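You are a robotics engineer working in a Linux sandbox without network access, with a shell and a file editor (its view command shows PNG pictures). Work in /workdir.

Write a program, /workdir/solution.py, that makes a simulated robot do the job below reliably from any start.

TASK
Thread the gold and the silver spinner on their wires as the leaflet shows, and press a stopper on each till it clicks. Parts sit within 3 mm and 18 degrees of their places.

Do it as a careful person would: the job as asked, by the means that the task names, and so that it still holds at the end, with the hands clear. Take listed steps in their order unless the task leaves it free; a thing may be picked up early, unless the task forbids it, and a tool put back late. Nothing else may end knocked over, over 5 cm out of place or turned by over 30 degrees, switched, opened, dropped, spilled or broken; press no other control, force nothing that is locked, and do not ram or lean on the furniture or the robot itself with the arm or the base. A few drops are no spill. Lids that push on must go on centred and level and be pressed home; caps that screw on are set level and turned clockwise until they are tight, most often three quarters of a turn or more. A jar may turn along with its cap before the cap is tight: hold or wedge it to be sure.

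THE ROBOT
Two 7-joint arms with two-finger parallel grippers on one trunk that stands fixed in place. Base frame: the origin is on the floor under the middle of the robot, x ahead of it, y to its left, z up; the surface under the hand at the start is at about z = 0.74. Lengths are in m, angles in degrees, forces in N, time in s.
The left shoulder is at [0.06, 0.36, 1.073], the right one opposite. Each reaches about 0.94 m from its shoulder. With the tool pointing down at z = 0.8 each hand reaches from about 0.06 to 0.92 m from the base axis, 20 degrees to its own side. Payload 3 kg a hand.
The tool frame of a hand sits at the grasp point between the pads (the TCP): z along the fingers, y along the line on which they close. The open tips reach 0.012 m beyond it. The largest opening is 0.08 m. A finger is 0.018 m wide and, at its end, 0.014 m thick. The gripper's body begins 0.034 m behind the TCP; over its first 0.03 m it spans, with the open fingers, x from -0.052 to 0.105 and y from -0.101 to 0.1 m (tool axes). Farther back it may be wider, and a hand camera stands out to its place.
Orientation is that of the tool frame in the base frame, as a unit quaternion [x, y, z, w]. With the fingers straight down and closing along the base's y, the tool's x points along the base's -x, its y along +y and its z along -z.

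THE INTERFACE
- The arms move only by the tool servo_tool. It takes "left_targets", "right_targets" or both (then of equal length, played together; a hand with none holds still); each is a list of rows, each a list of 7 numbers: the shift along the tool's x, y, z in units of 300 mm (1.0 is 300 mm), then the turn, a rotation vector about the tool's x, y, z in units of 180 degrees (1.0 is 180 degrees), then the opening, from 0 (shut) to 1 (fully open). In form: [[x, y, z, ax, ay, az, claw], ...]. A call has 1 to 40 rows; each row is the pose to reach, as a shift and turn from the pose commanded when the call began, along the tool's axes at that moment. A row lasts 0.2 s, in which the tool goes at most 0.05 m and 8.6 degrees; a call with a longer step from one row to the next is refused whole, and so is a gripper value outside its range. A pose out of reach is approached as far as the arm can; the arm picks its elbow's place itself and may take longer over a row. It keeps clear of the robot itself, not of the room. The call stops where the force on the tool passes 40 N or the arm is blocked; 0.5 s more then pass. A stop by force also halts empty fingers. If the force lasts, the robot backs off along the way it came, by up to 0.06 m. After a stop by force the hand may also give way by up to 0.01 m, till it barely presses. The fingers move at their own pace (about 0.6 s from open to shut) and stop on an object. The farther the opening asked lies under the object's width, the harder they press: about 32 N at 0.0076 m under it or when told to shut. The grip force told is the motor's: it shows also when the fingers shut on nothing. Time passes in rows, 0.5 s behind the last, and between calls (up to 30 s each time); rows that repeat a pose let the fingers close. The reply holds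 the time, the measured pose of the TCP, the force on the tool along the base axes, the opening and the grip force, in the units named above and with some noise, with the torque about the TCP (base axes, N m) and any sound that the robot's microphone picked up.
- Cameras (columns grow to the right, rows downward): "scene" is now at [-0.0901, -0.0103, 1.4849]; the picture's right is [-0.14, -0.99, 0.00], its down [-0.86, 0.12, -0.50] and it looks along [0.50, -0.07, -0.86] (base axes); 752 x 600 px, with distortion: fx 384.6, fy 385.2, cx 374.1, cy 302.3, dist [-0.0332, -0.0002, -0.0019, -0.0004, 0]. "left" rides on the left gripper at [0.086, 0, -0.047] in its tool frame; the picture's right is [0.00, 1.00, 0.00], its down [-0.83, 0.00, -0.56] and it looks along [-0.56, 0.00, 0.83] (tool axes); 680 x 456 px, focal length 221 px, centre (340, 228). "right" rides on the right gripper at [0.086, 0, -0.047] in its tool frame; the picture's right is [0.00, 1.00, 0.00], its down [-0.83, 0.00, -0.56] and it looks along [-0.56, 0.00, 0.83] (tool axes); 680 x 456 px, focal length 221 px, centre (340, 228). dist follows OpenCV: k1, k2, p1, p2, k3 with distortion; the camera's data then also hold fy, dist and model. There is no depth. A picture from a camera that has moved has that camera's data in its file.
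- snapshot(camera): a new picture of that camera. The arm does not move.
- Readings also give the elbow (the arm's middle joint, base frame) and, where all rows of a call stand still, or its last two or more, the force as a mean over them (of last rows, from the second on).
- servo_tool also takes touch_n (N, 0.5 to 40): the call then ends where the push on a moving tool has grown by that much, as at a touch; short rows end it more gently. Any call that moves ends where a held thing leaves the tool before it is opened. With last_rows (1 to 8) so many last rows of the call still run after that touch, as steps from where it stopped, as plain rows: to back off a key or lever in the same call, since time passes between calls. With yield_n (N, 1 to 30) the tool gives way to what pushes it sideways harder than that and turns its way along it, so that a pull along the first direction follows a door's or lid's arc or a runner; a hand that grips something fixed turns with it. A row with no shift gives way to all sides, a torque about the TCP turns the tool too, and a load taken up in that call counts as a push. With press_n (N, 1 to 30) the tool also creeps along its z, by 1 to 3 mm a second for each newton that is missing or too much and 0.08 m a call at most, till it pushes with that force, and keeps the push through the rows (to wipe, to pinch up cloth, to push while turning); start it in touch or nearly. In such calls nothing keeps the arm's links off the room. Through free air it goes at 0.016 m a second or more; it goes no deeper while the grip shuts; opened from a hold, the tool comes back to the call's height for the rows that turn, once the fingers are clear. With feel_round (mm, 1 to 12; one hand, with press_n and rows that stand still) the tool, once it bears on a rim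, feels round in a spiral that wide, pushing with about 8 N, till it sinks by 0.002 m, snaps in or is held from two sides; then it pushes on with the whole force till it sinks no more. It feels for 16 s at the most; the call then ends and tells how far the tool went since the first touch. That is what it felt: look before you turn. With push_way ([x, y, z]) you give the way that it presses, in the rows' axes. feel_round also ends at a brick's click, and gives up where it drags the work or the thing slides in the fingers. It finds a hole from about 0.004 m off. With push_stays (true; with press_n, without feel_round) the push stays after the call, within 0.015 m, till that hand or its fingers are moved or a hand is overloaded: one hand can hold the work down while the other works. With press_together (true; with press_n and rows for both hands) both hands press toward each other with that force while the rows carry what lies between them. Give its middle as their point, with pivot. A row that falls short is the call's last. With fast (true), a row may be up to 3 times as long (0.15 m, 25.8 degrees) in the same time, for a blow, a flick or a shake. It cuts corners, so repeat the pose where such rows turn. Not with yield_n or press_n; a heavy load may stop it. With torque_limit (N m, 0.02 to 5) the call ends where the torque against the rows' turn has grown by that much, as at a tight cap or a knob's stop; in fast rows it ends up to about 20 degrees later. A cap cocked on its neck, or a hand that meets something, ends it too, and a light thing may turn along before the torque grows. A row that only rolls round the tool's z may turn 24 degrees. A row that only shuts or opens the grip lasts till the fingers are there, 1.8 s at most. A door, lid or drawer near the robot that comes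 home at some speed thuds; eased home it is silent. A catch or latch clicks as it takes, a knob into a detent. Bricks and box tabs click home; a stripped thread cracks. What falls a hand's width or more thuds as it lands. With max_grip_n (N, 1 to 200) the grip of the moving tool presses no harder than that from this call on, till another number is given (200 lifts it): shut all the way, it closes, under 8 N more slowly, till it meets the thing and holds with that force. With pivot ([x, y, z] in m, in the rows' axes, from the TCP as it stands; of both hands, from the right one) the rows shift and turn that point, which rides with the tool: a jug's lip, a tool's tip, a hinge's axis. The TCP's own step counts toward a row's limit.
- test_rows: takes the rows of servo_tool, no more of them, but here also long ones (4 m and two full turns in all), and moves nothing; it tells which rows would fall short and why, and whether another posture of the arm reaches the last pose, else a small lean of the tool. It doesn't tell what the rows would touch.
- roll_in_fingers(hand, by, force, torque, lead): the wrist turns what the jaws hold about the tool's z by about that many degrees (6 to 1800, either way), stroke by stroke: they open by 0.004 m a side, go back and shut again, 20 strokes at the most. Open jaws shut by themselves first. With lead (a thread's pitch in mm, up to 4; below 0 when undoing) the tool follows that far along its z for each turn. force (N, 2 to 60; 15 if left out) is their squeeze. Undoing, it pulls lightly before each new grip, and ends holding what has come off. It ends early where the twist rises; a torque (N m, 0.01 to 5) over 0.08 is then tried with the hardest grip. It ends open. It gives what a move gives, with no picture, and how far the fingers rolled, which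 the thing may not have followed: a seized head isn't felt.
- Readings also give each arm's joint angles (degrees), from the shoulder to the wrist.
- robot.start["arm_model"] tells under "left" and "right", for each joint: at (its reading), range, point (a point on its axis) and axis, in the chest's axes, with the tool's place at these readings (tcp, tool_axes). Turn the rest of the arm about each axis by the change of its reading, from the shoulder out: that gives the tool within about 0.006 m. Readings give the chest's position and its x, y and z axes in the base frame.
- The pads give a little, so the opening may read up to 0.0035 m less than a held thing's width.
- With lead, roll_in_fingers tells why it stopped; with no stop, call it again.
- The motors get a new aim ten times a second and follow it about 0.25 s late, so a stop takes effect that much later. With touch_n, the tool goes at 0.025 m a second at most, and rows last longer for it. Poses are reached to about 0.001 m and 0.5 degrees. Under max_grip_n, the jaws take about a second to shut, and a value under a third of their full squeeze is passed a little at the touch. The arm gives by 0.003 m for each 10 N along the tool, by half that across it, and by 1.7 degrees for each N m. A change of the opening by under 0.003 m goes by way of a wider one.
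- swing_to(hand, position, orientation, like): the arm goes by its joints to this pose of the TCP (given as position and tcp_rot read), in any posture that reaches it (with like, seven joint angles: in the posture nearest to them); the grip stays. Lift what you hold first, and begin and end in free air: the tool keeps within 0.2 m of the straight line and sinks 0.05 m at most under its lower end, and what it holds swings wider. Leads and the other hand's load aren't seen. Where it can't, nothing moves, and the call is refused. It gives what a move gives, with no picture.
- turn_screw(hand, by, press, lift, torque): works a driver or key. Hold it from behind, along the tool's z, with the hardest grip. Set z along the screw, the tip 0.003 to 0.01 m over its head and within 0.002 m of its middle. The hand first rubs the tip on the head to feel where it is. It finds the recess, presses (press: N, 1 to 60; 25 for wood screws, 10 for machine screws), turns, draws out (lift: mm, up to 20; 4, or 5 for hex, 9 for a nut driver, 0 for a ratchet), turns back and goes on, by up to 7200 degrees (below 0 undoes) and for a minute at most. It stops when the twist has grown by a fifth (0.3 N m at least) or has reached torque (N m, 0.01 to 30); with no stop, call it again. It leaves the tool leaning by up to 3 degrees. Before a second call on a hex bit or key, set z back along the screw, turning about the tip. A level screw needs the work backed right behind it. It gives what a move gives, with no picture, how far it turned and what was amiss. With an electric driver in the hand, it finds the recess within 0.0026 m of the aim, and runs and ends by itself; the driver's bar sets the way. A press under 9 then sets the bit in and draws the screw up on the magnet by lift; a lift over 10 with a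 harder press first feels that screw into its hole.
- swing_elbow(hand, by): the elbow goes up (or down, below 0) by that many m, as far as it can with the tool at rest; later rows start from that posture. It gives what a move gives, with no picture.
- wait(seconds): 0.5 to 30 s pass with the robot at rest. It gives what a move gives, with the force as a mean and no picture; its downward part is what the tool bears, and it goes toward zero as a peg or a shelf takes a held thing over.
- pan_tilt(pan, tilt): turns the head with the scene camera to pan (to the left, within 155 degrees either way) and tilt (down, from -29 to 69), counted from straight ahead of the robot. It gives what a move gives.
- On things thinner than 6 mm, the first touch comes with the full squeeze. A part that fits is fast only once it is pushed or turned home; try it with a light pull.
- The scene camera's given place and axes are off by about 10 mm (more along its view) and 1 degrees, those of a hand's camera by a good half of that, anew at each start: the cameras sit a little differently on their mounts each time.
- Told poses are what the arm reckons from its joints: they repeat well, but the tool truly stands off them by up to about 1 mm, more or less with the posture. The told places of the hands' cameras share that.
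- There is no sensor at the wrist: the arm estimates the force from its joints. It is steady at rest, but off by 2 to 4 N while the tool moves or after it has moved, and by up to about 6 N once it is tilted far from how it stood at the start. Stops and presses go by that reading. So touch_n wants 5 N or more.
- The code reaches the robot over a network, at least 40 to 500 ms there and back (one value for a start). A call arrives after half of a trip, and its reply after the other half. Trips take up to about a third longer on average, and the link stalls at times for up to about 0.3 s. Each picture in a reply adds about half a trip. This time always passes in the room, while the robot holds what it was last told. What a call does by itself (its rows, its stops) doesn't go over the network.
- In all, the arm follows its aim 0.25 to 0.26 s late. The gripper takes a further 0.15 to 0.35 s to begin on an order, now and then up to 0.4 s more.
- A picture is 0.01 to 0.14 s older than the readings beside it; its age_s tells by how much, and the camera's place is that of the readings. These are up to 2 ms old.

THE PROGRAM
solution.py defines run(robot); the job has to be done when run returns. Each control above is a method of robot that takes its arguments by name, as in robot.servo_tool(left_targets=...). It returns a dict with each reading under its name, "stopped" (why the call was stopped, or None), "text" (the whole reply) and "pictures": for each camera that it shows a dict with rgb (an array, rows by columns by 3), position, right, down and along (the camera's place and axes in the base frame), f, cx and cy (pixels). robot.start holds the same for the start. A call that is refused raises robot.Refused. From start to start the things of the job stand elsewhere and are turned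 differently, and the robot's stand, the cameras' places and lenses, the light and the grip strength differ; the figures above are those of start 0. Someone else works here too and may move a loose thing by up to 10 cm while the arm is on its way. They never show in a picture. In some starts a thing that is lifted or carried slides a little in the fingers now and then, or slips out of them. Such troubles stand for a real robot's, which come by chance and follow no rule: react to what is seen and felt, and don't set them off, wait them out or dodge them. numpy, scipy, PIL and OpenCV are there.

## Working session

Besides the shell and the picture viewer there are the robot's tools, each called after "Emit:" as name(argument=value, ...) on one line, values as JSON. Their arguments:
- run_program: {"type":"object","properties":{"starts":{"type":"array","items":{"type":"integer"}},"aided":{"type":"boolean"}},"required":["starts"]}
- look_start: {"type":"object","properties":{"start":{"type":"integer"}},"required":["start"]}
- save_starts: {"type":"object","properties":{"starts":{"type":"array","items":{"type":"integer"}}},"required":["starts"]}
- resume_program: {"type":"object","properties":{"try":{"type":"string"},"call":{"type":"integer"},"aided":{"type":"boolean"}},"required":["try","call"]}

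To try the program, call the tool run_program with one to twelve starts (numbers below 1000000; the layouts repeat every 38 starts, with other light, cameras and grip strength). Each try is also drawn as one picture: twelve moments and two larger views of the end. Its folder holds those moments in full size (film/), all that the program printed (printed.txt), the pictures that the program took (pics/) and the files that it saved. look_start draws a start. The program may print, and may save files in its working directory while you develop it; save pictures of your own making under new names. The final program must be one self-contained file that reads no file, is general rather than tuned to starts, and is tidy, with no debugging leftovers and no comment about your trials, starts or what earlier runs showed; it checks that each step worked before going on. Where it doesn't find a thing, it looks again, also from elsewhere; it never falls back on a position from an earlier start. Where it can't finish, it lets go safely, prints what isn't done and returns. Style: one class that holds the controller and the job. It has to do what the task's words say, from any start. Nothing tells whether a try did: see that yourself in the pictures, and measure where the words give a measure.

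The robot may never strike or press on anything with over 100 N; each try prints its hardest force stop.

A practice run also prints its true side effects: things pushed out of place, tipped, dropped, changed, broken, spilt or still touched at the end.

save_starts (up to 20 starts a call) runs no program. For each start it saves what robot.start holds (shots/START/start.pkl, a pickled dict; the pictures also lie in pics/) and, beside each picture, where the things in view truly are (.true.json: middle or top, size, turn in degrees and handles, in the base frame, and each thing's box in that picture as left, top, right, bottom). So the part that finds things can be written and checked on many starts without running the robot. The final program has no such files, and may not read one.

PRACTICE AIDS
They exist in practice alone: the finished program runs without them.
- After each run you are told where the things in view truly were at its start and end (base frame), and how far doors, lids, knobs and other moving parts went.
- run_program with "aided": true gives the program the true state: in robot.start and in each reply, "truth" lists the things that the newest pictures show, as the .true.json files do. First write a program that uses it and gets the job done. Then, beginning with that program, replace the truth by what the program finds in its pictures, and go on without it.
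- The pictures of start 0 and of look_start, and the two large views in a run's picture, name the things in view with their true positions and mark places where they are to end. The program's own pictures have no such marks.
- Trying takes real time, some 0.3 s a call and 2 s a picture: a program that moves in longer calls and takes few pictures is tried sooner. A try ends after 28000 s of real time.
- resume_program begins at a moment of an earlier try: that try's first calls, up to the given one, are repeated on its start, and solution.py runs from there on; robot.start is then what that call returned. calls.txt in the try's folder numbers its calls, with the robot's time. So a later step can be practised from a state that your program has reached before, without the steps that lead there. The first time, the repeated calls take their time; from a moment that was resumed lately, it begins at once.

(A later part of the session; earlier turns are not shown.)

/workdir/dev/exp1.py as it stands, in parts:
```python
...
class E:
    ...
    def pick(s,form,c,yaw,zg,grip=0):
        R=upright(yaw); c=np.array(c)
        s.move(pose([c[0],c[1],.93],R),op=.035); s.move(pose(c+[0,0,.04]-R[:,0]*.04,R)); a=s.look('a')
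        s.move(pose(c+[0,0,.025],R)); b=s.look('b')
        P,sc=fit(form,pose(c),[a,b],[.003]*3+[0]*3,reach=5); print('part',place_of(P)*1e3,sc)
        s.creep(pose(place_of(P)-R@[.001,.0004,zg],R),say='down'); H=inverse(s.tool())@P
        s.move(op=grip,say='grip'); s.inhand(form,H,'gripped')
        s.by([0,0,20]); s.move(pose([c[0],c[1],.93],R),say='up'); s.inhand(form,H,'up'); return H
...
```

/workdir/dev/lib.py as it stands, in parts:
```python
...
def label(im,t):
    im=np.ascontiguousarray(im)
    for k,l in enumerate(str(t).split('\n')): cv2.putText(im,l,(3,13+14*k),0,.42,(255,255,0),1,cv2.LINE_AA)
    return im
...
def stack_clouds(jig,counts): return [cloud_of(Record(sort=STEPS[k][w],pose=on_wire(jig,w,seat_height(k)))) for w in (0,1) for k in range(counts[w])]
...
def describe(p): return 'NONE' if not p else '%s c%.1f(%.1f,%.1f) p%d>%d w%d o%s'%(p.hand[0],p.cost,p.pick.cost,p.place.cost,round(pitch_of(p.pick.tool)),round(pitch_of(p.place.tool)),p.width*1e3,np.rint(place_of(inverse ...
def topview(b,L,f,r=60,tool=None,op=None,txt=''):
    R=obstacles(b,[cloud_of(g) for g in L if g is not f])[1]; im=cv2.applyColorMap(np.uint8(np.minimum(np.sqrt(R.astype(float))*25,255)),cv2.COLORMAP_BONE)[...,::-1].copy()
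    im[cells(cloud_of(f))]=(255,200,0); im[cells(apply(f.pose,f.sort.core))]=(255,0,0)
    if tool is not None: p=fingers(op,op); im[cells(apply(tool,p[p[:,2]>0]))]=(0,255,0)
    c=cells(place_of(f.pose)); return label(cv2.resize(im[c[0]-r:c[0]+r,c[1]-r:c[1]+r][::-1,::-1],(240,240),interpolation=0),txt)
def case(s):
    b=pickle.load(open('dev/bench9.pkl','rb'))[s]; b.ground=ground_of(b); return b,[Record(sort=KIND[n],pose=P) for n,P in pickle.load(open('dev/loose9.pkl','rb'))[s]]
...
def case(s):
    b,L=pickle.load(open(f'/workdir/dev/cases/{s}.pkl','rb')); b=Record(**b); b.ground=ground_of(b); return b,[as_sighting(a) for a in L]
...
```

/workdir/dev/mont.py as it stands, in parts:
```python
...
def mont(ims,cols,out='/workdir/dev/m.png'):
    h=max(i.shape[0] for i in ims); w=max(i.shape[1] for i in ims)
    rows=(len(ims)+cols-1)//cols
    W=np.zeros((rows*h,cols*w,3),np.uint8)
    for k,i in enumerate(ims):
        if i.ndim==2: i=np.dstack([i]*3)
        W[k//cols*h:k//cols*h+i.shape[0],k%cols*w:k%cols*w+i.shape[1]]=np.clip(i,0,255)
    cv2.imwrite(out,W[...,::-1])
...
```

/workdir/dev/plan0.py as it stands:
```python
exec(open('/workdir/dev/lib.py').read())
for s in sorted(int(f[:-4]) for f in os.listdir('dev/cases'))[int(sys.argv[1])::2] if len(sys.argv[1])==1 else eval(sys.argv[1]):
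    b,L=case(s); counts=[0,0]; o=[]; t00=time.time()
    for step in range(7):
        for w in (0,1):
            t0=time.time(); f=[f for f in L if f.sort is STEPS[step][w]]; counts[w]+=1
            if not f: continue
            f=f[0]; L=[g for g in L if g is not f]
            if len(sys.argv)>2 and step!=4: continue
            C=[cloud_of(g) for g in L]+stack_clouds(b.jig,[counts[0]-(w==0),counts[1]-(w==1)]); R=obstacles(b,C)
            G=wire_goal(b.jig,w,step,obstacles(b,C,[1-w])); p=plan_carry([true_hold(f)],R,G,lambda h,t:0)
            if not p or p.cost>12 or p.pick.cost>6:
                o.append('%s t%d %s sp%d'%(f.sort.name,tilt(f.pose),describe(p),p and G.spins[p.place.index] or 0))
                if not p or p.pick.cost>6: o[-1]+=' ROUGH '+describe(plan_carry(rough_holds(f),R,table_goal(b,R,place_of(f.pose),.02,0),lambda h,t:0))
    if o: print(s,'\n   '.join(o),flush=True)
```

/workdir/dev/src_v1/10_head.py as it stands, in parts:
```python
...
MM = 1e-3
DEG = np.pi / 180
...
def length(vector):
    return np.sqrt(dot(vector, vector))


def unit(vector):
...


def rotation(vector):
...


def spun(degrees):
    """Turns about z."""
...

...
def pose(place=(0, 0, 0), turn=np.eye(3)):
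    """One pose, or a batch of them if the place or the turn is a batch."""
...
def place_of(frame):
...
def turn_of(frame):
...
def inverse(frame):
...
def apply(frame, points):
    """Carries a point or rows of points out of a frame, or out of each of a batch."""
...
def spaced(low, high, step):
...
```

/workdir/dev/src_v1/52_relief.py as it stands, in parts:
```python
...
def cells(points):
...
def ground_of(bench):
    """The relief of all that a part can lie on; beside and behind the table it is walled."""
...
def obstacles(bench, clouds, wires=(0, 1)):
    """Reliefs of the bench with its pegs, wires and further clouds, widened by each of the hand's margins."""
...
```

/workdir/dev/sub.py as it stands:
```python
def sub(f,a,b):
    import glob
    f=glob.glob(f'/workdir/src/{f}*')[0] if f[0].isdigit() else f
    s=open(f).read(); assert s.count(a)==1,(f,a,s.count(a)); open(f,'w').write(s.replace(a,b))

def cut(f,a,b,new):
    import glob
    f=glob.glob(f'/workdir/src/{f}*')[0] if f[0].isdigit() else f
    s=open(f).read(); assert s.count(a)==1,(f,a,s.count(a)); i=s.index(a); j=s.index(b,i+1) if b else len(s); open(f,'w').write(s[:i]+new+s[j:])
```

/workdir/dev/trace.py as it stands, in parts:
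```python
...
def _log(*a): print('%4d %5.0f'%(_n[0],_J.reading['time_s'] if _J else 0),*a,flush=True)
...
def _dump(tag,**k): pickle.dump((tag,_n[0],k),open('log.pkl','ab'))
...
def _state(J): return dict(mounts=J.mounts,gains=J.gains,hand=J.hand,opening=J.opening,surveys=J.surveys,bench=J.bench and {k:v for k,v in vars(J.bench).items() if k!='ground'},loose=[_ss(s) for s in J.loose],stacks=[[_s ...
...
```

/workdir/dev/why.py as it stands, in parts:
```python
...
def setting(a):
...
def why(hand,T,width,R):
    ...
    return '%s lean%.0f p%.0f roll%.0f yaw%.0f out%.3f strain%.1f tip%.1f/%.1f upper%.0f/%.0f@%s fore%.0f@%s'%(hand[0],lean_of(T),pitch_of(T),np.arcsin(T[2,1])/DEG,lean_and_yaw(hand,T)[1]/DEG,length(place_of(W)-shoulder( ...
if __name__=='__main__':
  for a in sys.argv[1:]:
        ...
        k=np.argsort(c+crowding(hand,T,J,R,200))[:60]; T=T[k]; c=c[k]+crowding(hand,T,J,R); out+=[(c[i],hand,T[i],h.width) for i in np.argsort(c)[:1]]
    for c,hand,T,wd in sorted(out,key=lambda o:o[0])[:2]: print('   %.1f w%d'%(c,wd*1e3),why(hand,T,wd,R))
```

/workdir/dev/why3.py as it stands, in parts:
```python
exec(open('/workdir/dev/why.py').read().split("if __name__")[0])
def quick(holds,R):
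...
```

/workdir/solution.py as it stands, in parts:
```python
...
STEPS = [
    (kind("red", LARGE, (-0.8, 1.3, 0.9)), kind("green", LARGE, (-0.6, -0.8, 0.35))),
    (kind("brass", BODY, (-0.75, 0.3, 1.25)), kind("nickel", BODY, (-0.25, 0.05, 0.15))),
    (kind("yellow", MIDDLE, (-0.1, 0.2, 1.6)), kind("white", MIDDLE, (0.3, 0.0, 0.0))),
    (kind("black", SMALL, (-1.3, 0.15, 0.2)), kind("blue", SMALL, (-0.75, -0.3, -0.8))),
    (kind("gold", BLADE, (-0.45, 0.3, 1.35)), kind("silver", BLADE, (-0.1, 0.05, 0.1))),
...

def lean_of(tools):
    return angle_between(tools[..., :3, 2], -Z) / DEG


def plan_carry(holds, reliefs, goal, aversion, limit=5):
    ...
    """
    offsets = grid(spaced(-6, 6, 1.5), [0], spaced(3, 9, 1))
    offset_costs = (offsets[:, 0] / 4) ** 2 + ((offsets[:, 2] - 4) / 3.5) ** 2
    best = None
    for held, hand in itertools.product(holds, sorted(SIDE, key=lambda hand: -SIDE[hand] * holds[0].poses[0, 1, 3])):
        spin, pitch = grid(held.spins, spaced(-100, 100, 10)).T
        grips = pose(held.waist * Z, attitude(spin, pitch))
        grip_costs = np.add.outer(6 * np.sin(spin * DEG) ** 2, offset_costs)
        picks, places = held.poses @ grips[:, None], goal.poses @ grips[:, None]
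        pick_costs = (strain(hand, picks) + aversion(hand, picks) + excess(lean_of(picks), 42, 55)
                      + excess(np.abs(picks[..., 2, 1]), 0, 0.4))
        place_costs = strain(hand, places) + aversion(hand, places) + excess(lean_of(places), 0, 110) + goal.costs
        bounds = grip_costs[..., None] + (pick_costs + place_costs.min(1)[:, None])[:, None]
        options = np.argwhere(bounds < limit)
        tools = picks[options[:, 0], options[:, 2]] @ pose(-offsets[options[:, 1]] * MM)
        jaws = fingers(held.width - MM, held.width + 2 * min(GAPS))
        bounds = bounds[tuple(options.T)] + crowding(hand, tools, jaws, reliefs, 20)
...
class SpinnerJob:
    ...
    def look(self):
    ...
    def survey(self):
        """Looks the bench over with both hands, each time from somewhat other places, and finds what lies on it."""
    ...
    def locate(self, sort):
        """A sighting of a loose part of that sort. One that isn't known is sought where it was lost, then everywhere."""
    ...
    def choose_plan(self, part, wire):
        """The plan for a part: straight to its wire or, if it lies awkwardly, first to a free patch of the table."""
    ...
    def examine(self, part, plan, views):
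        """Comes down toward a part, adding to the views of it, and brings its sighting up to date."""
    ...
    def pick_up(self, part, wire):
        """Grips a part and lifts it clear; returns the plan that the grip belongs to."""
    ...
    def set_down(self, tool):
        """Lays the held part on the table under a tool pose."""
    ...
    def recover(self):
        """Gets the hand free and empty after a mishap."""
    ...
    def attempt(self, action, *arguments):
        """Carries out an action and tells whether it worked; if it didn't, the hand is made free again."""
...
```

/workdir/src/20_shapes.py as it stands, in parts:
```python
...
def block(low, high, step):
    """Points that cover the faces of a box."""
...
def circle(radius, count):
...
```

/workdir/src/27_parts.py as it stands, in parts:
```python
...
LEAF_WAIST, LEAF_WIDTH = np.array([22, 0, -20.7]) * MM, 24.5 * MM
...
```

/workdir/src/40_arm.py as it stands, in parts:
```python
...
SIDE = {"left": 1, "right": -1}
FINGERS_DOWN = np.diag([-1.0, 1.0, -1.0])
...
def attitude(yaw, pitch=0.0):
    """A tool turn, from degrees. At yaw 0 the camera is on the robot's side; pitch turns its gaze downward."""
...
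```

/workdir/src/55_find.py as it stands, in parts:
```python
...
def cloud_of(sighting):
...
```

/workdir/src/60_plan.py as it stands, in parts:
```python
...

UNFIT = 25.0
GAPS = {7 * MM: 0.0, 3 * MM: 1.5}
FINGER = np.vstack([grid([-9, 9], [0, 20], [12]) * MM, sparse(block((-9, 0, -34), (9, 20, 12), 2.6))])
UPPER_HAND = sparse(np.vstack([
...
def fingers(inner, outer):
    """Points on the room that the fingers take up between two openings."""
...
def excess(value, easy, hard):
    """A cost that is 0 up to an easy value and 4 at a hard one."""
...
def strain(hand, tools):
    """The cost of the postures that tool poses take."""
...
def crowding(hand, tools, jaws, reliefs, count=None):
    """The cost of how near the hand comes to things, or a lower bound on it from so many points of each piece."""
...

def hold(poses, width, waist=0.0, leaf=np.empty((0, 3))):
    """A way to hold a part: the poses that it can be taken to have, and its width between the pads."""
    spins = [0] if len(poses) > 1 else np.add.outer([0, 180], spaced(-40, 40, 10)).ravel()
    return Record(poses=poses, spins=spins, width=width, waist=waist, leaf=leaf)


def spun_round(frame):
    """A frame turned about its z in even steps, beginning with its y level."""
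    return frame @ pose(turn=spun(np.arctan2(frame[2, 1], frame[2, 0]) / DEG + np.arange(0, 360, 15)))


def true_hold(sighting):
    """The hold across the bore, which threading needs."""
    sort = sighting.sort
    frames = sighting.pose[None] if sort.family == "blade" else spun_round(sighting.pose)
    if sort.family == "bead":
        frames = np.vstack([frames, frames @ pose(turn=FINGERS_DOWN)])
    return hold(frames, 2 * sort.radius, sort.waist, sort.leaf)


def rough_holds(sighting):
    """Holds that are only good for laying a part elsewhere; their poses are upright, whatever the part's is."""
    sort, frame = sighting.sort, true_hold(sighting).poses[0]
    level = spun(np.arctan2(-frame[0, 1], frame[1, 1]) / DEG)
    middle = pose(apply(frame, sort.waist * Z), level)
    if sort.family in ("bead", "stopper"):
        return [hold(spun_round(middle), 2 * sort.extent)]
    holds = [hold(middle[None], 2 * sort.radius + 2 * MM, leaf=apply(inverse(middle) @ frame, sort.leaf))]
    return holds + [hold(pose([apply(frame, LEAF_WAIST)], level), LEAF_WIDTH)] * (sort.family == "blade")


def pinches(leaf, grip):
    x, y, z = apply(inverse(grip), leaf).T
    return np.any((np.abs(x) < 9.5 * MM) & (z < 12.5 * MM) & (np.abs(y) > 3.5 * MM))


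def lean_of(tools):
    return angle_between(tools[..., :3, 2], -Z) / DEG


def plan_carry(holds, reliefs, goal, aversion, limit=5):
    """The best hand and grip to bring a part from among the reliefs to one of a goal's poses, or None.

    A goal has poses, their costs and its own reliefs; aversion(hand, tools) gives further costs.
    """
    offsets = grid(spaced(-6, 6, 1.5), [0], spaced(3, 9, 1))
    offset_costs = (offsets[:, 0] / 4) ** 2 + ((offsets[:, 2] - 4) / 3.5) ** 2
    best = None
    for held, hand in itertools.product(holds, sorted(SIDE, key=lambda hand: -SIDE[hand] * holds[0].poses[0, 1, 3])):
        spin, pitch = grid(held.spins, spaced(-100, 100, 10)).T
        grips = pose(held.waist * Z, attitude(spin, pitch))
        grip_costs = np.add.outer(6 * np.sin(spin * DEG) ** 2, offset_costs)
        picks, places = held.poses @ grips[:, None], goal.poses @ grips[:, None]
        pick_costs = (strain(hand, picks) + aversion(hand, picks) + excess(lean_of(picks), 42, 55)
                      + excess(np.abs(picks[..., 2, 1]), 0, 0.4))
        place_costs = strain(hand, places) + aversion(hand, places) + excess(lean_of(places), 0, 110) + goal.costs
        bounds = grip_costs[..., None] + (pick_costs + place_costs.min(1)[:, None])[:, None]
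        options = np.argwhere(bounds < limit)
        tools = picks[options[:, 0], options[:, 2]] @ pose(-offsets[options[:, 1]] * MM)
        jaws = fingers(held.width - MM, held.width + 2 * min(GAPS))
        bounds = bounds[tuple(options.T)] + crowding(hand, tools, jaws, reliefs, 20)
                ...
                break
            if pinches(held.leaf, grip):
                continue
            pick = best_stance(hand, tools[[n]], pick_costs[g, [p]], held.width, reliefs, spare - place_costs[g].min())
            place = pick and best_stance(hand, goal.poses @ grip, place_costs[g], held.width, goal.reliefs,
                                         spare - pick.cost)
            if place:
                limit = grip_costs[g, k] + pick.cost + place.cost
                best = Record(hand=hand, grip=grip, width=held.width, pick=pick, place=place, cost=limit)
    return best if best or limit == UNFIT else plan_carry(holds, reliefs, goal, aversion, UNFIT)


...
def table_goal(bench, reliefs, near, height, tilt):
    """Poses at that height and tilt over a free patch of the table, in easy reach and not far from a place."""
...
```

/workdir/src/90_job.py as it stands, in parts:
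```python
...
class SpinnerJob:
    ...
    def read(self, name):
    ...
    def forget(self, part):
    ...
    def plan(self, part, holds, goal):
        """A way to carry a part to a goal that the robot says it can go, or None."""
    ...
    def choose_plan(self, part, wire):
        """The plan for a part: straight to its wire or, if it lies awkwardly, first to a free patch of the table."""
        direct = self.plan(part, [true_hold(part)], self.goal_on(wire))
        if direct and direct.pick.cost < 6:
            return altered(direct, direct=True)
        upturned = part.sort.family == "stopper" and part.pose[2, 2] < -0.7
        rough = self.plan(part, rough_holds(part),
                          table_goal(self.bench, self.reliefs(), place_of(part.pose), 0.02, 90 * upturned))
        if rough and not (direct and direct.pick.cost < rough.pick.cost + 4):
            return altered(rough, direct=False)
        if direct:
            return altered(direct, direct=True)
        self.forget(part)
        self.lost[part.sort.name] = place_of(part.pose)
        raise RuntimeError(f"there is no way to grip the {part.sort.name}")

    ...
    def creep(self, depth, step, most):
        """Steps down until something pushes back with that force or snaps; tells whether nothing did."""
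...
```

```bash
cd /workdir && export OMP_NUM_THREADS=1 && cat > dev/why2.py <<'EOF'
exec(open('/workdir/dev/why.py').read().split("if __name__")[0])
rng=np.random.default_rng(0)
def search(h,hand,R,roll):
    free=len(h.poses)>1; out=[]; m=37-h.width*500
    lo=np.array([-180 if free else -40,-60,-roll,-7,3]); hi=np.array([180 if free else 40,60,roll,7,10])
    def tools(q): return h.poses[0]@pose(h.waist*Z,spun(q[:,0]+flip)@rotation(np.outer(q[:,2],X*DEG))@attitude(0,q[:,1]))@pose(-(np.outer(q[:,3],X)+np.outer(q[:,4],Z)+dy*Y)*MM)
    def cost(q,n):
        T=tools(q); c=strain(hand,T)+excess(np.abs(T[:,2,1]),0,.5)+(0 if free else 6*np.sin(q[:,0]*DEG)**2)+(q[:,3]/6)**2+abs(dy)/15
        c=np.sqrt(c*25)*(c>25)+c*(c<=25); k=c<60; c[k]+=crowding(hand,T[k],J,R,n) if k.any() else 0; c[~k]+=1e4
        if len(h.leaf): l=apply(inverse(inverse(h.poses[0])@T),h.leaf[::7]); c+=50*((np.abs(l[...,0])<9.5*MM)&(l[...,2]<12.5*MM)&(np.abs(l[...,1]-dy*MM)>4.5*MM)).any(1)
        return c
    for flip,dy in itertools.product((0,) if free else (0,180),(-m,m)):
        J=fingers(h.width-MM,h.width+(6+2*abs(dy))*MM)
        q=rng.uniform(lo,hi,(2000,5)); c=cost(q,100); q=q[np.argsort(c)[:16]]
        for s in (.1,.05,.03,.02,.01):
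            q=np.clip(np.vstack([q,np.repeat(q,6,0)+rng.normal(size=(6*len(q),5))*s*np.minimum(hi-lo,120)]),lo,hi); c=cost(q,None); k=np.argsort(c)[:6]; q,c=q[k],c[k]
        out.append((c[0],hand,tools(q)[0],h.width,np.r_[q[0][[0,3]],dy,q[0][4]]))
    return min(out,key=lambda o:o[0])
for a in sys.argv[2:]:
    b,f,step,w,C=setting(a); R=obstacles(b,C)
    c,hand,T,wd,q=min([search(h,hand,R,float(sys.argv[1])) for hand in SIDE for h in rough_holds(f)],key=lambda o:o[0]); print(a,'%.1f w%d'%(c,wd*1e3),np.rint(q),why(hand,T,wd,R) if c<60 else '',flush=True)
EOF
C="5:grey:1 8:nick 8:red 19:white 37:sil 36:green"
(python dev/why2.py 0.01 $C > /tmp/a.txt &  python dev/why2.py 20 $C > /tmp/b.txt; wait); cat /tmp/a.txt; echo; cat /tmp/b.txt
```

```text
5:grey:1 24.9 w17 [ 20.  -4. -28.  10.] l lean12 p-12 roll-0 yaw27 out0.740 strain17.2 tip1.2/1.2 upper10/10@[110.  13. -43.] fore3@[-45.  35.  26.]
8:nick 19.9 w15 [-35.  -2. -29.  10.] r lean16 p16 roll0 yaw179 out0.735 strain13.8 tip4.1/4.1 upper10/-57@[ -33.   33. -150.] fore22@[-13.  15.  50.]
8:red 14.2 w16 [167.  -1. -29.  10.] r lean20 p-20 roll-0 yaw38 out0.729 strain9.9 tip1.7/1.7 upper4/-26@[ 80.  13. -43.] fore22@[  0. -45.  52.]
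19:white 8.5 w14 [-118.    2.  -30.   10.] r lean22 p-22 roll0 yaw56 out0.708 strain1.8 tip0.7/0.7 upper5/-9@[ -22. -102.  -34.] fore15@[-50. -25. -13.]
37:sil 11.9 w24 [-16.   7.  25.  10.] r lean15 p-15 roll-0 yaw6 out0.718 strain5.0 tip1.0/1.0 upper29/18@[110.  13. -43.] fore9@[-52. -65. -20.]
36:green 9.9 w16 [34. -3. 29. 10.] r lean41 p41 roll0 yaw185 out0.659 strain1.5 tip0.6/-1.6 upper7/7@[-52. -18. -45.] fore23@[-13. -65.  50.]

5:grey:1 26.2 w17 [-153.   -4.   28.   10.] l lean14 p14 roll0 yaw-146 out0.741 strain17.8 tip2.2/2.2 upper36/29@[ -13. -102.  -34.] fore2@[-45.  35.  26.]
8:nick 19.3 w15 [-40.  -2. -29.   9.] r lean18 p18 roll2 yaw175 out0.733 strain12.7 tip3.6/3.6 upper9/-38@[ -25.  -62. -150.] fore23@[-13.  15.  50.]
8:red 15.5 w16 [-36.  -7.  29.   9.] r lean30 p29 roll-5 yaw194 out0.723 strain7.4 tip3.0/3.0 upper16/-6@[ -25.  -38. -170.] fore73@[-45.  55.  26.]
19:white 9.1 w14 [168.   2.  30.  10.] r lean16 p-16 roll0 yaw-18 out0.720 strain5.9 tip1.4/1.4 upper27/27@[110. -13. -43.] fore14@[-52. -65. -40.]
37:sil 15.0 w24 [-25.   7.  25.  10.] r lean13 p-13 roll-0 yaw-4 out0.720 strain5.9 tip0.6/0.6 upper31/23@[110.  13. -43.] fore11@[-50. -45. -13.]
36:green 25.3 w16 [ 34.  -6. -29.  10.] r lean41 p41 roll1 yaw185 out0.658 strain2.0 tip-0.4/-3.6 upper1/-13@[-52.   9. -85.] fore21@[ -26. -105.   45.]
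```

```bash
cd /workdir && export OMP_NUM_THREADS=1 && cat > dev/why4.py <<'EOF'
exec(open('/workdir/dev/why3.py').read().split("for a in sys")[0])
ims=[]
for a in sys.argv[1:]:
    b,f,step,w,C=setting(a); jig=b.jig; o=[]; n=2*step+w; ims.append(topview(b,case(int(a.split(':')[0]))[1],f,r=250))
    b.jig=pose([-1,0,0]); b.ground=ground_of(b); R0=obstacles(b,C[:len(C)-n]); free=quick(rough_holds(f),R0)
    for d,t in itertools.product(circle(.043,12),(-25,0,25)):
        if any(R0[1][cells(apply(jig@pose(d*k,spun(t*k)),block((-100,-37.5,25),(100,37.5,25),4)))].max()>0 for k in (.25,.5,.75,1)): continue
        b.jig=jig@pose(d,spun(t)); b.ground=ground_of(b); R=obstacles(b,C[:len(C)-n]+stack_clouds(b.jig,[step+w,step]))
        o.append((round(quick(rough_holds(f),R),1),int(np.arctan2(d[1],d[0])/DEG),t))
    print(a,'free %.1f'%free,len(o),[(float(c),x,y) for c,x,y in sorted(o)[:6]],flush=True)
mont(ims,4)
EOF
python dev/why4.py 19:white 37:sil > /tmp/a.txt & python dev/why4.py 5:grey:1 8:nick 8:red; wait; cat /tmp/a.txt; python - <<'EOF'
exec(open('/workdir/dev/why.py').read().split("if __name__")[0])
ims=[]
for a in '5:grey:1 8:nick 19:white 37:sil'.split():
    b,f,step,w,C=setting(a); R=obstacles(b,C)[3]; im=cv2.applyColorMap(np.uint8(np.minimum(np.sqrt(R.astype(float))*25,255)),cv2.COLORMAP_BONE)[...,::-1].copy(); im[cells(cloud_of(f))]=(255,0,0)
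    ims.append(label(cv2.resize(im[450:1000,550:1250][::-1,::-1],None,fx=.6,fy=.6,interpolation=cv2.INTER_AREA),a))
mont(ims,2)
EOF
```

```text
5:grey:1 free 2.3 26 [(4.4, -30, 25), (6.1, 0, 25), (7.0, 29, 0), (9.1, 0, 0), (9.7, -30, -25), (9.9, 29, 25)]
8:nick free 1.0 18 [(16.7, -149, 0), (19.9, -120, 25), (20.3, -30, 0), (34.4, 180, 0), (34.6, -149, 25), (72.4, 150, 0)]
8:red free 3.9 7 [(5.5, -149, 0), (6.4, -120, 25), (8.2, 150, -25), (9.2, 180, 0), (9.9, -149, 25), (16.9, 150, 0)]
19:white free 3.0 25 [(7.0, -30, -25), (7.0, 0, -25), (7.0, 0, 0), (7.0, 0, 25), (7.0, 29, 0), (7.0, 29, 25)]
37:sil free 20.7 23 [(20.8, -120, -25), (22.2, -90, 0), (25.1, -149, -25), (25.1, -149, 0), (25.1, -120, 0), (25.1, -120, 25)]
```

View /workdir/dev/m.png

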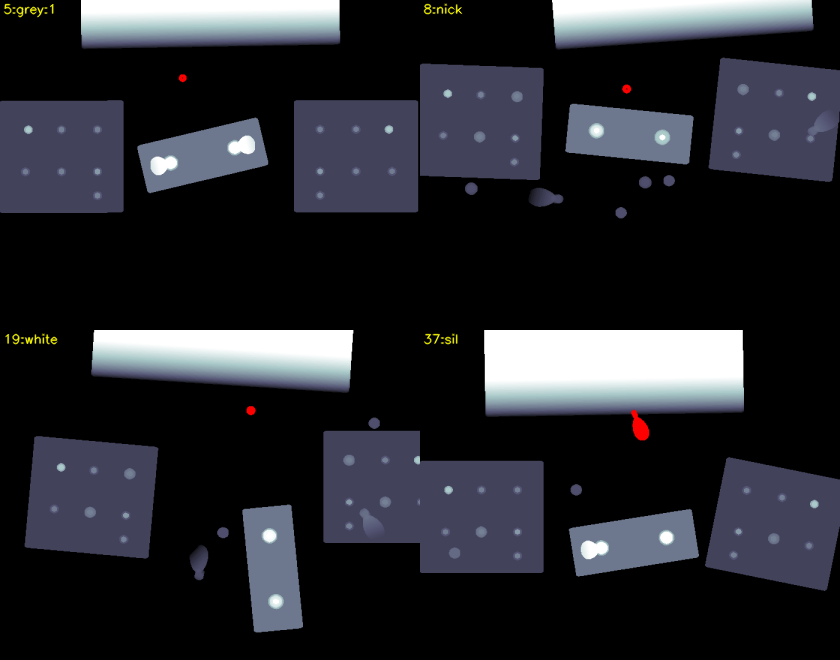

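```bash
cd /workdir && export OMP_NUM_THREADS=1 && cat > /tmp/e.py <<'EOF'
exec(open('/workdir/dev/sub.py').read())
cut('60','def hold(poses','def spun_round','''def hold(poses, width, spins=(0,), waist=0.0, leaf=np.empty((0, 3)), flat=False):
    """A way to hold a part: the poses that it can be taken to have, its width between the pads, and the
    tool's possible spins about them. For a flat hold the fingertips feel their way down to the ground."""
    return Record(poses=poses, width=width, waist=waist, leaf=leaf, flat=flat,
                  spins=np.add.outer([0, 180][:1 + (len(poses) == 1)], spins).ravel())


''')
cut('60','def true_hold','def pinches','''def true_hold(sighting):
    """The hold across the bore, which threading needs."""
    sort, frames = sighting.sort, spun_round(sighting.pose)
    if sort.family == "blade":
        return hold(sighting.pose[None], 2 * sort.radius, spaced(-40, 40, 10), leaf=sort.leaf)
    if sort.family == "bead":
        frames = np.vstack([frames, frames @ pose(turn=FINGERS_DOWN)])
    return hold(frames, 2 * sort.radius, waist=sort.waist)


def rough_holds(sighting):
    """Holds that are only good for laying a part elsewhere; their poses are upright, whatever the part's is."""
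    sort, frame = sighting.sort, true_hold(sighting).poses[0]
    level = spun(np.arctan2(-frame[0, 1], frame[1, 1]) / DEG)
    middle = pose(apply(frame, sort.waist * Z), level)
    if sort.family == "blade":
        cloud = cloud_of(sighting)
        along = cloud @ (turn_of(frame) @ LEAF_WAIST * [1, 1, 0])
        ends = cloud[[along.argmin(), along.argmax()]]
        span = (ends[1] - ends[0]) * [1, 1, 0.25]
        across = unit(np.cross(span, Z))
        lengthwise = pose([[*ends.mean(0)[:2], ends[:, 2].min() + FEEL]],
                          np.column_stack([across, unit(span), np.cross(across, unit(span))]))
        return [hold(middle[None], 2 * sort.radius + 2 * MM, spaced(-40, 40, 10), leaf=apply(inverse(middle) @ frame, sort.leaf)),
                hold(pose([apply(frame, LEAF_WAIST) + FEEL / 2 * Z], level), LEAF_WIDTH, spaced(-30, 30, 10), flat=True),
                hold(lengthwise, length(span), spaced(-15, 15, 5), flat=True)]
    if sort.family == "body" and abs(frame[2, 2]) < 0.7:
        return [hold(middle[None], 2 * sort.radius + 2 * MM, spaced(-40, 40, 10))]
    return [hold(spun_round(middle), 2 * min(sort.extent, sort.radius + 3 * MM))]


''')
sub('60','UNFIT = 25.0\n','UNFIT = 25.0\nFEEL = 5 * MM  # how far the fingertips feel down for a flat hold\n')
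sub('60','''        grip_costs = np.add.outer(6 * np.sin(spin * DEG) ** 2, offset_costs)
''','''        skew = np.abs(np.sin(spin * DEG))[:, None]
        grip_costs = (offset_costs + 6 * skew ** 2
                      + held.flat * excess(np.abs(offsets[:, 0]) + skew * held.width / 2 / MM, 4, 7.5))
''')
sub('60','width=held.width, pick=pick','width=held.width, flat=held.flat, pick=pick')
sub('90','''        self.forget(part)
        self.held = altered''','''        if plan.flat:
            self.creep(FEEL, 0.7 * MM, 3.5)
        self.forget(part)
        self.held = altered''')
EOF
python /tmp/e.py; (python dev/plan0.py 0 b > /tmp/a.txt & python dev/plan0.py 1 b >/tmp/b.txt; wait); cat /tmp/a.txt /tmp/b.txt
```

```text
2 gold blade t49 NONE sp0 ROUGH l c6.5(4.3,0.1) p0>0 w24 o[0. 9.]
   silver blade t40 r c12.7(6.7,1.5) p20>60 w7 o[-6.  9.] sp0 ROUGH r c1.4(0.3,0.2) p10>10 w24 o[-2.  7.]
4 gold blade t51 NONE sp0 ROUGH l c2.6(0.4,0.2) p0>0 w24 o[0. 9.]
   silver blade t41 NONE sp0 ROUGH r c6.1(3.7,0.4) p0>0 w52 o[0. 9.]
6 silver blade t48 NONE sp0 ROUGH r c3.7(0.4,0.3) p0>0 w52 o[2. 8.]
8 silver blade t41 NONE sp0 ROUGH r c5.8(2.5,0.1) p20>20 w24 o[-3.  9.]
10 gold blade t39 l c10.9(7.3,1.4) p-10>30 w7 o[-2.  9.] sp0 ROUGH l c6.5(4.4,0.2) p0>0 w9 o[-3.  8.]
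12 silver blade t42 NONE sp0 ROUGH r c7.0(4.5,0.5) p0>0 w52 o[-0.  9.]
14 gold blade t40 NONE sp0 ROUGH l c3.6(1.4,0.1) p-10>-10 w24 o[5. 7.]
18 silver blade t43 NONE sp0 ROUGH r c6.7(2.9,0.4) p0>0 w52 o[-5.  9.]
20 silver blade t40 NONE sp0 ROUGH r c20.5(18.4,0.1) p0>0 w52 o[0. 9.]
22 gold blade t52 NONE sp0 ROUGH l c3.8(1.4,0.4) p0>0 w24 o[-0.  9.]
   silver blade t120 NONE sp0 ROUGH r c4.5(1.6,0.6) p0>0 w52 o[0. 9.]
25 gold blade t52 l c17.1(4.7,8.2) p-2>50 w7 o[-6.  9.] sp90
35 gold blade t52 NONE sp0 ROUGH l c1.4(0.5,0.1) p10>10 w53 o[-2.  7.]
37 silver blade t40 NONE sp0 ROUGH r c17.9(15.2,0.1) p-10>-10 w24 o[3. 9.]
1 silver blade t38 NONE sp0 ROUGH r c4.3(2.3,0.7) p0>0 w24 o[0. 8.]
3 gold blade t122 NONE sp0 ROUGH l c11.7(7.4,0.5) p40>40 w9 o[-6.  4.]
   silver blade t31 r c15.6(5.9,7.0) p1>-30 w7 o[3. 9.] sp-75
5 gold blade t44 l c12.2(6.4,0.8) p4>-40 w7 o[6. 9.] sp0 ROUGH l c1.3(0.3,0.3) p0>0 w24 o[-0.  7.]
7 gold blade t122 NONE sp0 ROUGH l c4.8(0.3,0.2) p0>0 w24 o[-0.  8.]
9 gold blade t40 NONE sp0 ROUGH r c4.4(1.1,0.0) p0>0 w9 o[-5.  8.]
   silver blade t43 NONE sp0 ROUGH r c19.4(7.2,0.2) p0>0 w52 o[5. 9.]
11 gold blade t42 NONE sp0 ROUGH l c8.2(4.6,0.2) p-20>-20 w52 o[5. 9.]
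13 silver blade t40 NONE sp0 ROUGH r c23.3(20.6,0.1) p0>0 w52 o[-3.  9.]
15 gold blade t41 NONE sp0 ROUGH l c18.0(10.7,0.1) p20>20 w24 o[-1.  8.]
17 gold blade t43 l c16.8(13.2,1.0) p-3>40 w7 o[-3.  9.] sp0 ROUGH l c1.7(0.1,0.2) p10>10 w24 o[-1.  8.]
   silver blade t53 r c12.0(2.4,7.0) p3>-50 w7 o[3. 9.] sp-15
21 silver blade t119 NONE sp0 ROUGH r c4.0(1.2,0.2) p-10>-10 w52 o[3. 9.]
23 gold blade t51 NONE sp0 ROUGH l c6.2(0.2,0.9) p0>0 w9 o[-6.  8.]
   silver blade t40 NONE sp0 ROUGH r c1.4(0.3,0.4) p0>0 w24 o[0. 7.]
29 gold blade t122 NONE sp0 ROUGH l c3.0(0.5,0.3) p-10>-10 w52 o[2. 9.]
   silver blade t46 NONE sp0 ROUGH r c8.7(3.4,0.3) p0>0 w52 o[0. 9.]
31 gold blade t28 l c16.4(11.5,1.6) p21>50 w7 o[-4.  9.] sp0 ROUGH l c7.8(4.2,0.1) p20>20 w9 o[-4.  9.]
   silver blade t41 NONE sp0 ROUGH r c2.8(0.3,0.3) p-10>-10 w24 o[0. 9.]
34 silver blade t54 l c16.1(8.2,3.4) p6>60 w7 o[-6.  9.] sp0 ROUGH r c2.3(0.0,0.0) p10>10 w24 o[0. 9.]
36 gold blade t30 l c13.8(8.6,0.9) p-20>-50 w7 o[6. 9.] sp0 ROUGH l c7.3(2.6,0.2) p-20>-20 w9 o[6. 9.]
   silver blade t40 r c17.6(12.9,1.5) p-20>-60 w7 o[5. 9.] sp0 ROUGH r c1.1(0.1,0.1) p0>0 w24 o[0. 7.]
```

```bash
cd /workdir && export OMP_NUM_THREADS=1 && sed -i 's/^FEEL = 5 \* MM/FEEL = 7 * MM/' src/60_plan.py && cat > dev/why5.py <<'EOF'
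exec(open('/workdir/dev/why.py').read().split("if __name__")[0])
for a in sys.argv[1:]:
    b,f,step,w,C=setting(a); R=obstacles(b,C); t0=time.time()
    p=plan_carry(rough_holds(f),R,table_goal(b,R,place_of(f.pose),.02,0),lambda h,t:0)
    print(a,describe(p),p and why(p.hand,p.pick.tool,p.width,R),'%.0fs'%(time.time()-t0),flush=True)
EOF
python dev/why5.py 13:sil 20:sil 18:sil 12:sil 15:gold 9:sil 37:sil 3:gold 11:gold
```

```text
13:sil r c5.2(2.8,0.1) p0>0 w52 o[-2.  9.] r lean2 p0 roll2 yaw-11 out0.657 strain0.3 tip1.3/1.3 upper5/-9@[-52.   9. -45.] fore113@[-50.  55.  13.] 1s
20:sil r c2.9(0.8,0.1) p0>0 w52 o[0. 9.] r lean2 p0 roll2 yaw-17 out0.655 strain0.3 tip1.3/1.3 upper32/23@[110. -13. -43.] fore56@[-52. -65. -20.] 0s
18:sil r c2.7(0.3,0.2) p-10>-10 w52 o[2. 9.] r lean10 p-10 roll2 yaw-2 out0.649 strain0.3 tip1.6/1.6 upper30/24@[110. -13. -43.] fore40@[ -26. -125.   45.] 0s
12:sil r c2.3(0.5,0.5) p0>0 w52 o[-0.  8.] r lean2 p0 roll-2 yaw-10 out0.673 strain0.4 tip1.5/1.5 upper24/24@[  22. -102.  -34.] fore49@[-50. -45. -13.] 1s
15:gold l c14.1(10.4,0.3) p30>30 w52 o[-5.  9.] l lean30 p30 roll-2 yaw-213 out0.692 strain6.7 tip1.0/1.0 upper4/-4@[-22. 102. -34.] fore75@[-37.  -5.  37.] 1s
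9:sil r c15.1(3.1,0.1) p-10>-10 w52 o[5. 9.] r lean10 p-10 roll2 yaw94 out0.580 strain0.1 tip1.9/-4.8 upper12/12@[110. -13. -43.] fore91@[  37. -125.   37.] 1s
37:sil r c17.0(15.0,0.1) p-10>-10 w24 o[3. 8.] r lean10 p-10 roll0 yaw21 out0.734 strain13.0 tip1.9/1.9 upper5/-9@[ -22. -102.  -34.] fore20@[ -50. -125.  -13.] 1s
3:gold l c11.7(7.4,0.5) p40>40 w9 o[-6.  4.] l lean40 p40 roll0 yaw-198 out0.722 strain7.3 tip2.0/2.0 upper9/9@[-52.   0. -45.] fore28@[-37.  35.  37.] 0s
11:gold l c4.5(2.5,0.2) p-20>-20 w52 o[3. 8.] l lean20 p-20 roll2 yaw-35 out0.707 strain1.6 tip1.3/1.3 upper10/10@[110. -13. -43.] fore68@[ -50. -125.   13.] 0s
```

```bash
cd /workdir && export OMP_NUM_THREADS=1 && cat > /tmp/e.py <<'EOF'
exec(open('/workdir/dev/sub.py').read())
sub('60','''leaf=np.empty((0, 3)), flat=False):
    """A way to hold a part: the poses that it can be taken to have, its width between the pads, and the
    tool's possible spins about them. For a flat hold the fingertips feel their way down to the ground."""
    return Record(poses=poses, width=width, waist=waist, leaf=leaf, flat=flat,''','''leaf=np.empty((0, 3)), rim=0.0):
    """A way to hold a part: the poses that it can be taken to have, its width between the pads, and the
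    tool's possible spins about them. A hold on a leaf's rim tells how high that is over the ground."""
    return Record(poses=poses, width=width, waist=waist, leaf=leaf, rim=rim,''')
sub('60','''        cloud = cloud_of(sighting)
''','''        cloud, waist = cloud_of(sighting), apply(frame, LEAF_WAIST)
''')
sub('60','''hold(pose([apply(frame, LEAF_WAIST) + FEEL / 2 * Z], level), LEAF_WIDTH, spaced(-30, 30, 10), flat=True),''','''hold(pose([waist + FEEL / 2 * Z], level), LEAF_WIDTH, spaced(-30, 30, 10),
                     rim=max(waist[2] - cloud[:, 2].min(), MM)),''')
sub('60','spaced(-15, 15, 5), flat=True','spaced(-15, 15, 5), rim=0.7 * MM')
cut('60','        skew = ','        picks, places','''        grip_costs = np.add.outer(6 * np.sin(spin * DEG) ** 2, offset_costs) + rim_costs(held, grips, offsets[:, 0] * MM)
''')
sub('60','def lean_of','''def rim_costs(held, grips, xs):
    """For grips and places along the pads, the cost of the risk that a rim slips past the pads or under them."""
    if not held.rim:
        return 0
    skew, slope = grips[:, 1, :1], grips[:, 2, :1]
    return (excess(np.abs(xs) + np.abs(skew) * held.width / 2, 4 * MM, 7.5 * MM)
            + excess(xs * slope + 9 * MM * np.abs(slope), 0.4 * held.rim, held.rim))


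def lean_of''')
sub('60','flat=held.flat','rim=held.rim'); sub('90','plan.flat','plan.rim')
sub('60','feel down for a flat hold','feel down for the ground under a leaf')
EOF
python /tmp/e.py; python dev/why5.py 13:sil 20:sil 18:sil 15:gold 9:sil 37:sil 11:gold | cut -c1-60; cat > dev/exp8.py <<'EOF'


def _main(J):
    def one(w):
        _log('=====',STEPS[4][w].name); _dump('state',time=J.reading['time_s'],at=J.reading['left_position']+J.reading['right_position'],**_state(J))
        part=J.locate(STEPS[4][w]); plan=J.choose_plan(part,w)
        if plan.direct:
            if moved: J.examine(part,plan,[])
            done.append(w); return
        moved.append(w); plan=J.pick_up(part,w); J.look()
        if plan.direct: done.append(w); return J.recover()
        J.set_down(plan.place.tool)
    J.survey()
    for w in (0,1):
        done=[]; moved=[]
        for k in range(4):
            if not done: J.attempt(one,w)
EOF
cat src/*.py dev/trace.py dev/exp8.py > solution.py
```

```text
13:sil r c5.2(2.8,0.1) p0>0 w52 o[-2.  9.] r lean2 p0 roll2 
20:sil r c2.9(0.8,0.1) p0>0 w52 o[0. 9.] r lean2 p0 roll2 ya
18:sil r c3.4(1.2,0.4) p0>0 w52 o[-3.  8.] r lean2 p0 roll2 
15:gold l c16.6(10.5,0.1) p20>20 w24 o[-1.  7.] l lean20 p20
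9:sil r c14.7(3.2,0.2) p0>0 w52 o[5. 8.] r lean2 p0 roll2 ya
37:sil r c17.0(15.0,0.1) p-10>-10 w24 o[3. 8.] r lean10 p-10
11:gold r c11.0(7.7,0.1) p-10>-10 w24 o[-0.  6.] r lean10 p-
```

Emit:
run_program(starts=[13,9,22,7,2], aided=true)

```text
start 13: the program ran to its end; ended at 348 s after 203 calls; force stops 0; side effects: none; picture: runs/019_start13/film.png
truly, at the start (base frame, m): spinner jig middle [0.52, 0.056, 0.811], turned -115.0 degrees; red bead middle [0.757, 0.132, 0.747], turned -118.0 degrees; brass spinner body middle [0.551, 0.194, 0.753], turned 121.0 degrees; yellow bead middle [0.763, 0.05, 0.746], turned 104.0 degrees; black bead middle [0.668, 0.227, 0.76], turned 83.0 degrees; gold spinner blade middle [0.63, 0.398, 0.748], turned -126.0 degrees; orange bead middle [0.606, 0.295, 0.76], turned 83.0 degrees; green bead middle [0.578, -0.326, 0.747], turned 106.0 degrees; nickel spinner body middle [0.564, -0.26, 0.762], turned 41.0 degrees; white bead middle [0.758, -0.321, 0.746], turned 51.0 degrees; blue bead middle [0.676, -0.13, 0.76], turned -92.0 degrees; silver spinner blade middle [0.768, -0.143, 0.744], turned -101.0 degrees; pink bead middle [0.604, -0.187, 0.76], turned -92.0 degrees; wire stopper middle [0.506, 0.201, 0.746], turned -180.0 degrees; wire stopper middle [0.742, 0.003, 0.746], turned -60.0 degrees; gold spinner board middle [0.631, 0.292, 0.769], turned -97.0 degrees
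truly, at the end (base frame, m): spinner jig middle [0.52, 0.056, 0.811], turned -115.0 degrees; brass spinner body middle [0.551, 0.194, 0.753], turned 121.0 degrees; gold spinner blade middle [0.63, 0.398, 0.748], turned -126.0 degrees; orange bead middle [0.606, 0.295, 0.76], turned 83.0 degrees; green bead middle [0.578, -0.326, 0.747], turned 106.0 degrees; nickel spinner body middle [0.564, -0.26, 0.762], turned 41.0 degrees; white bead middle [0.758, -0.321, 0.746], turned 51.0 degrees; blue bead middle [0.676, -0.13, 0.76], turned -92.0 degrees; silver spinner blade middle [0.651, 0.027, 0.747], turned 36.0 degrees; pink bead middle [0.604, -0.187, 0.76], turned -92.0 degrees; wire stopper middle [0.506, 0.201, 0.746], turned -180.0 degrees; wire stopper middle [0.742, 0.003, 0.746], turned -60.0 degrees; silver spinner board middle [0.629, -0.188, 0.769], turned -92.0 degrees; spinner leaflet middle [0.91, 0.004, 0.873], turned -97.0 degrees; gold spinner board middle [0.631, 0.292, 0.769], turned -97.0 degrees

start 9: the program ran to its end; ended at 186 s after 126 calls; force stops 0; side effects: none; picture: runs/019_start9/film.png
truly, at the start (base frame, m): spinner jig middle [0.72, -0.09, 0.811], turned 179.0 degrees; red bead middle [0.864, 0.303, 0.747], turned -22.0 degrees; brass spinner body middle [0.585, 0.063, 0.753], turned 73.0 degrees; yellow bead middle [0.605, 0.188, 0.746], turned 53.0 degrees; black bead middle [0.786, 0.114, 0.76], turned 97.0 degrees; gold spinner blade middle [0.753, -0.001, 0.744], turned 12.0 degrees; orange bead middle [0.709, 0.165, 0.76], turned 97.0 degrees; green bead middle [0.613, -0.189, 0.747], turned -76.0 degrees; nickel spinner body middle [0.714, -0.368, 0.762], turned 116.0 degrees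; white bead middle [0.851, -0.164, 0.746], turned -104.0 degrees; blue bead middle [0.787, -0.231, 0.76], turned -88.0 degrees; silver spinner blade middle [0.692, -0.185, 0.745], turned 29.0 degrees; pink bead middle [0.72, -0.293, 0.76], turned -88.0 degrees; wire stopper middle [0.833, 0.165, 0.746], turned -170.0 degrees; wire stopper middle [0.832, 0.035, 0.746], turned -94.0 degrees; silver spinner board middle [0.745, -0.292, 0.769], turned -88.0 degrees
truly, at the end (base frame, m): spinner jig middle [0.72, -0.09, 0.811], turned 179.0 degrees; red bead middle [0.864, 0.303, 0.747], turned -22.0 degrees; brass spinner body middle [0.585, 0.063, 0.753], turned 73.0 degrees; yellow bead middle [0.605, 0.188, 0.746], turned 53.0 degrees; gold spinner blade middle [0.555, -0.009, 0.744], turned 5.0 degrees; green bead middle [0.613, -0.189, 0.747], turned -76.0 degrees; nickel spinner body middle [0.714, -0.368, 0.762], turned 116.0 degrees; silver spinner blade middle [0.564, -0.273, 0.744], turned 18.0 degrees; pink bead middle [0.72, -0.293, 0.76], turned -88.0 degrees; silver spinner board middle [0.745, -0.292, 0.769], turned -88.0 degrees

start 22: the program ran to its end; ended at 138 s after 83 calls; force stops 0; side effects: none; picture: runs/019_start22/film.png
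truly, at the start (base frame, m): spinner jig middle [0.651, -0.026, 0.811], turned 17.0 degrees; red bead middle [0.625, 0.288, 0.756], turned -77.0 degrees; brass spinner body middle [0.81, 0.213, 0.753], turned -13.0 degrees; yellow bead middle [0.768, 0.254, 0.755], turned 159.0 degrees; black bead middle [0.733, 0.137, 0.76], turned 90.0 degrees; gold spinner blade middle [0.782, 0.149, 0.748], turned -133.0 degrees; orange bead middle [0.663, 0.197, 0.76], turned 90.0 degrees; green bead middle [0.794, -0.117, 0.747], turned 162.0 degrees; nickel spinner body middle [0.758, -0.124, 0.753], turned 42.0 degrees; white bead middle [0.565, -0.122, 0.746], turned 43.0 degrees; blue bead middle [0.74, -0.222, 0.76], turned -81.0 degrees; silver spinner blade middle [0.681, -0.412, 0.747], turned -24.0 degrees; pink bead middle [0.68, -0.292, 0.76], turned -81.0 degrees; wire stopper middle [0.763, 0.322, 0.746], turned 124.0 degrees; wire stopper middle [0.584, -0.373, 0.746], turned 144.0 degrees; silver spinner board middle [0.704, -0.288, 0.769], turned -81.0 degrees
truly, at the end (base frame, m): spinner jig middle [0.651, -0.026, 0.811], turned 17.0 degrees; red bead middle [0.627, 0.287, 0.756], turned -77.0 degrees; brass spinner body middle [0.81, 0.213, 0.753], turned -13.0 degrees; gold spinner blade middle [0.523, 0.167, 0.744], turned -134.0 degrees; nickel spinner body middle [0.758, -0.124, 0.753], turned 42.0 degrees; silver spinner blade middle [0.681, -0.412, 0.747], turned -24.0 degrees; wire stopper middle [0.584, -0.373, 0.746], turned 144.0 degrees

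start 7: the program ran to its end; ended at 246 s after 153 calls; force stops 0; side effects: none; picture: runs/019_start7/film.png
truly, at the start (base frame, m): spinner jig middle [0.673, 0.024, 0.811], turned -179.0 degrees; red bead middle [0.507, 0.243, 0.747], turned 3.0 degrees; brass spinner body middle [0.534, 0.064, 0.753], turned -168.0 degrees; yellow bead middle [0.709, 0.223, 0.755], turned 80.0 degrees; black bead middle [0.683, 0.139, 0.76], turned 93.0 degrees; gold spinner blade middle [0.573, 0.07, 0.747], turned 77.0 degrees; orange bead middle [0.61, 0.196, 0.76], turned 93.0 degrees; green bead middle [0.748, -0.074, 0.747], turned 102.0 degrees; nickel spinner body middle [0.641, -0.249, 0.762], turned -172.0 degrees; white bead middle [0.698, -0.038, 0.746], turned -124.0 degrees; blue bead middle [0.669, -0.201, 0.76], turned -80.0 degrees; silver spinner blade middle [0.533, -0.099, 0.744], turned 160.0 degrees; pink bead middle [0.611, -0.272, 0.76], turned -80.0 degrees; wire stopper middle [0.681, 0.341, 0.746], turned 2.0 degrees; wire stopper middle [0.643, -0.1, 0.746], turned -23.0 degrees; silver spinner board middle [0.635, -0.268, 0.769], turned -80.0 degrees
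truly, at the end (base frame, m): spinner jig middle [0.673, 0.024, 0.811], turned -179.0 degrees; red bead middle [0.507, 0.243, 0.747], turned 3.0 degrees; brass spinner body middle [0.449, 0.032, 0.753], turned -178.0 degrees; black bead middle [0.683, 0.139, 0.76], turned 93.0 degrees; gold spinner blade middle [0.575, 0.069, 0.747], turned 70.0 degrees; orange bead middle [0.61, 0.196, 0.76], turned 93.0 degrees; green bead middle [0.748, -0.074, 0.747], turned 102.0 degrees; nickel spinner body middle [0.641, -0.249, 0.762], turned -172.0 degrees; white bead middle [0.698, -0.038, 0.746], turned -124.0 degrees; blue bead middle [0.669, -0.201, 0.76], turned -80.0 degrees; silver spinner blade middle [0.533, -0.099, 0.744], turned 160.0 degrees; pink bead middle [0.611, -0.272, 0.76], turned -80.0 degrees; wire stopper middle [0.681, 0.341, 0.746], turned 2.0 degrees; gold spinner board middle [0.635, 0.197, 0.769], turned -87.0 degrees; silver spinner board middle [0.635, -0.268, 0.769], turned -80.0 degrees; spinner leaflet middle [0.902, -0.15, 0.873], turned -90.0 degrees

start 2: the program ran to its end; ended at 445 s after 249 calls; force stops 0; side effects: none; picture: runs/019_start2/film.png
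truly, at the start (base frame, m): spinner jig middle [0.532, -0.015, 0.811], turned -17.0 degrees; red bead middle [0.654, 0.384, 0.747], turned -108.0 degrees; brass spinner body middle [0.745, 0.155, 0.753], turned 33.0 degrees; yellow bead middle [0.751, 0.331, 0.746], turned 20.0 degrees; black bead middle [0.681, 0.196, 0.76], turned 92.0 degrees; gold spinner blade middle [0.595, 0.154, 0.748], turned 165.0 degrees; orange bead middle [0.609, 0.254, 0.76], turned 92.0 degrees; green bead middle [0.7, -0.146, 0.756], turned -158.0 degrees; nickel spinner body middle [0.555, -0.364, 0.753], turned 39.0 degrees; white bead middle [0.754, -0.14, 0.746], turned 115.0 degrees; blue bead middle [0.67, -0.152, 0.76], turned -95.0 degrees; silver spinner blade middle [0.745, -0.224, 0.744], turned 41.0 degrees; pink bead middle [0.595, -0.206, 0.76], turned -95.0 degrees; wire stopper middle [0.712, -0.006, 0.746], turned -51.0 degrees; wire stopper middle [0.731, -0.372, 0.746], turned 36.0 degrees; gold spinner board middle [0.634, 0.255, 0.769], turned -88.0 degrees
truly, at the end (base frame, m): spinner jig middle [0.532, -0.015, 0.811], turned -17.0 degrees; red bead middle [0.654, 0.384, 0.747], turned -108.0 degrees; brass spinner body middle [0.745, 0.155, 0.753], turned 33.0 degrees; yellow bead middle [0.751, 0.331, 0.746], turned 20.0 degrees; gold spinner blade middle [0.587, 0.118, 0.747], turned -145.0 degrees; orange bead middle [0.609, 0.263, 0.76], turned 95.0 degrees; green bead middle [0.7, -0.146, 0.756], turned -158.0 degrees; silver spinner blade middle [0.441, -0.207, 0.744], turned 46.0 degrees; wire stopper middle [0.712, -0.006, 0.746], turned -51.0 degrees; silver spinner board middle [0.62, -0.208, 0.769], turned -95.0 degrees
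```

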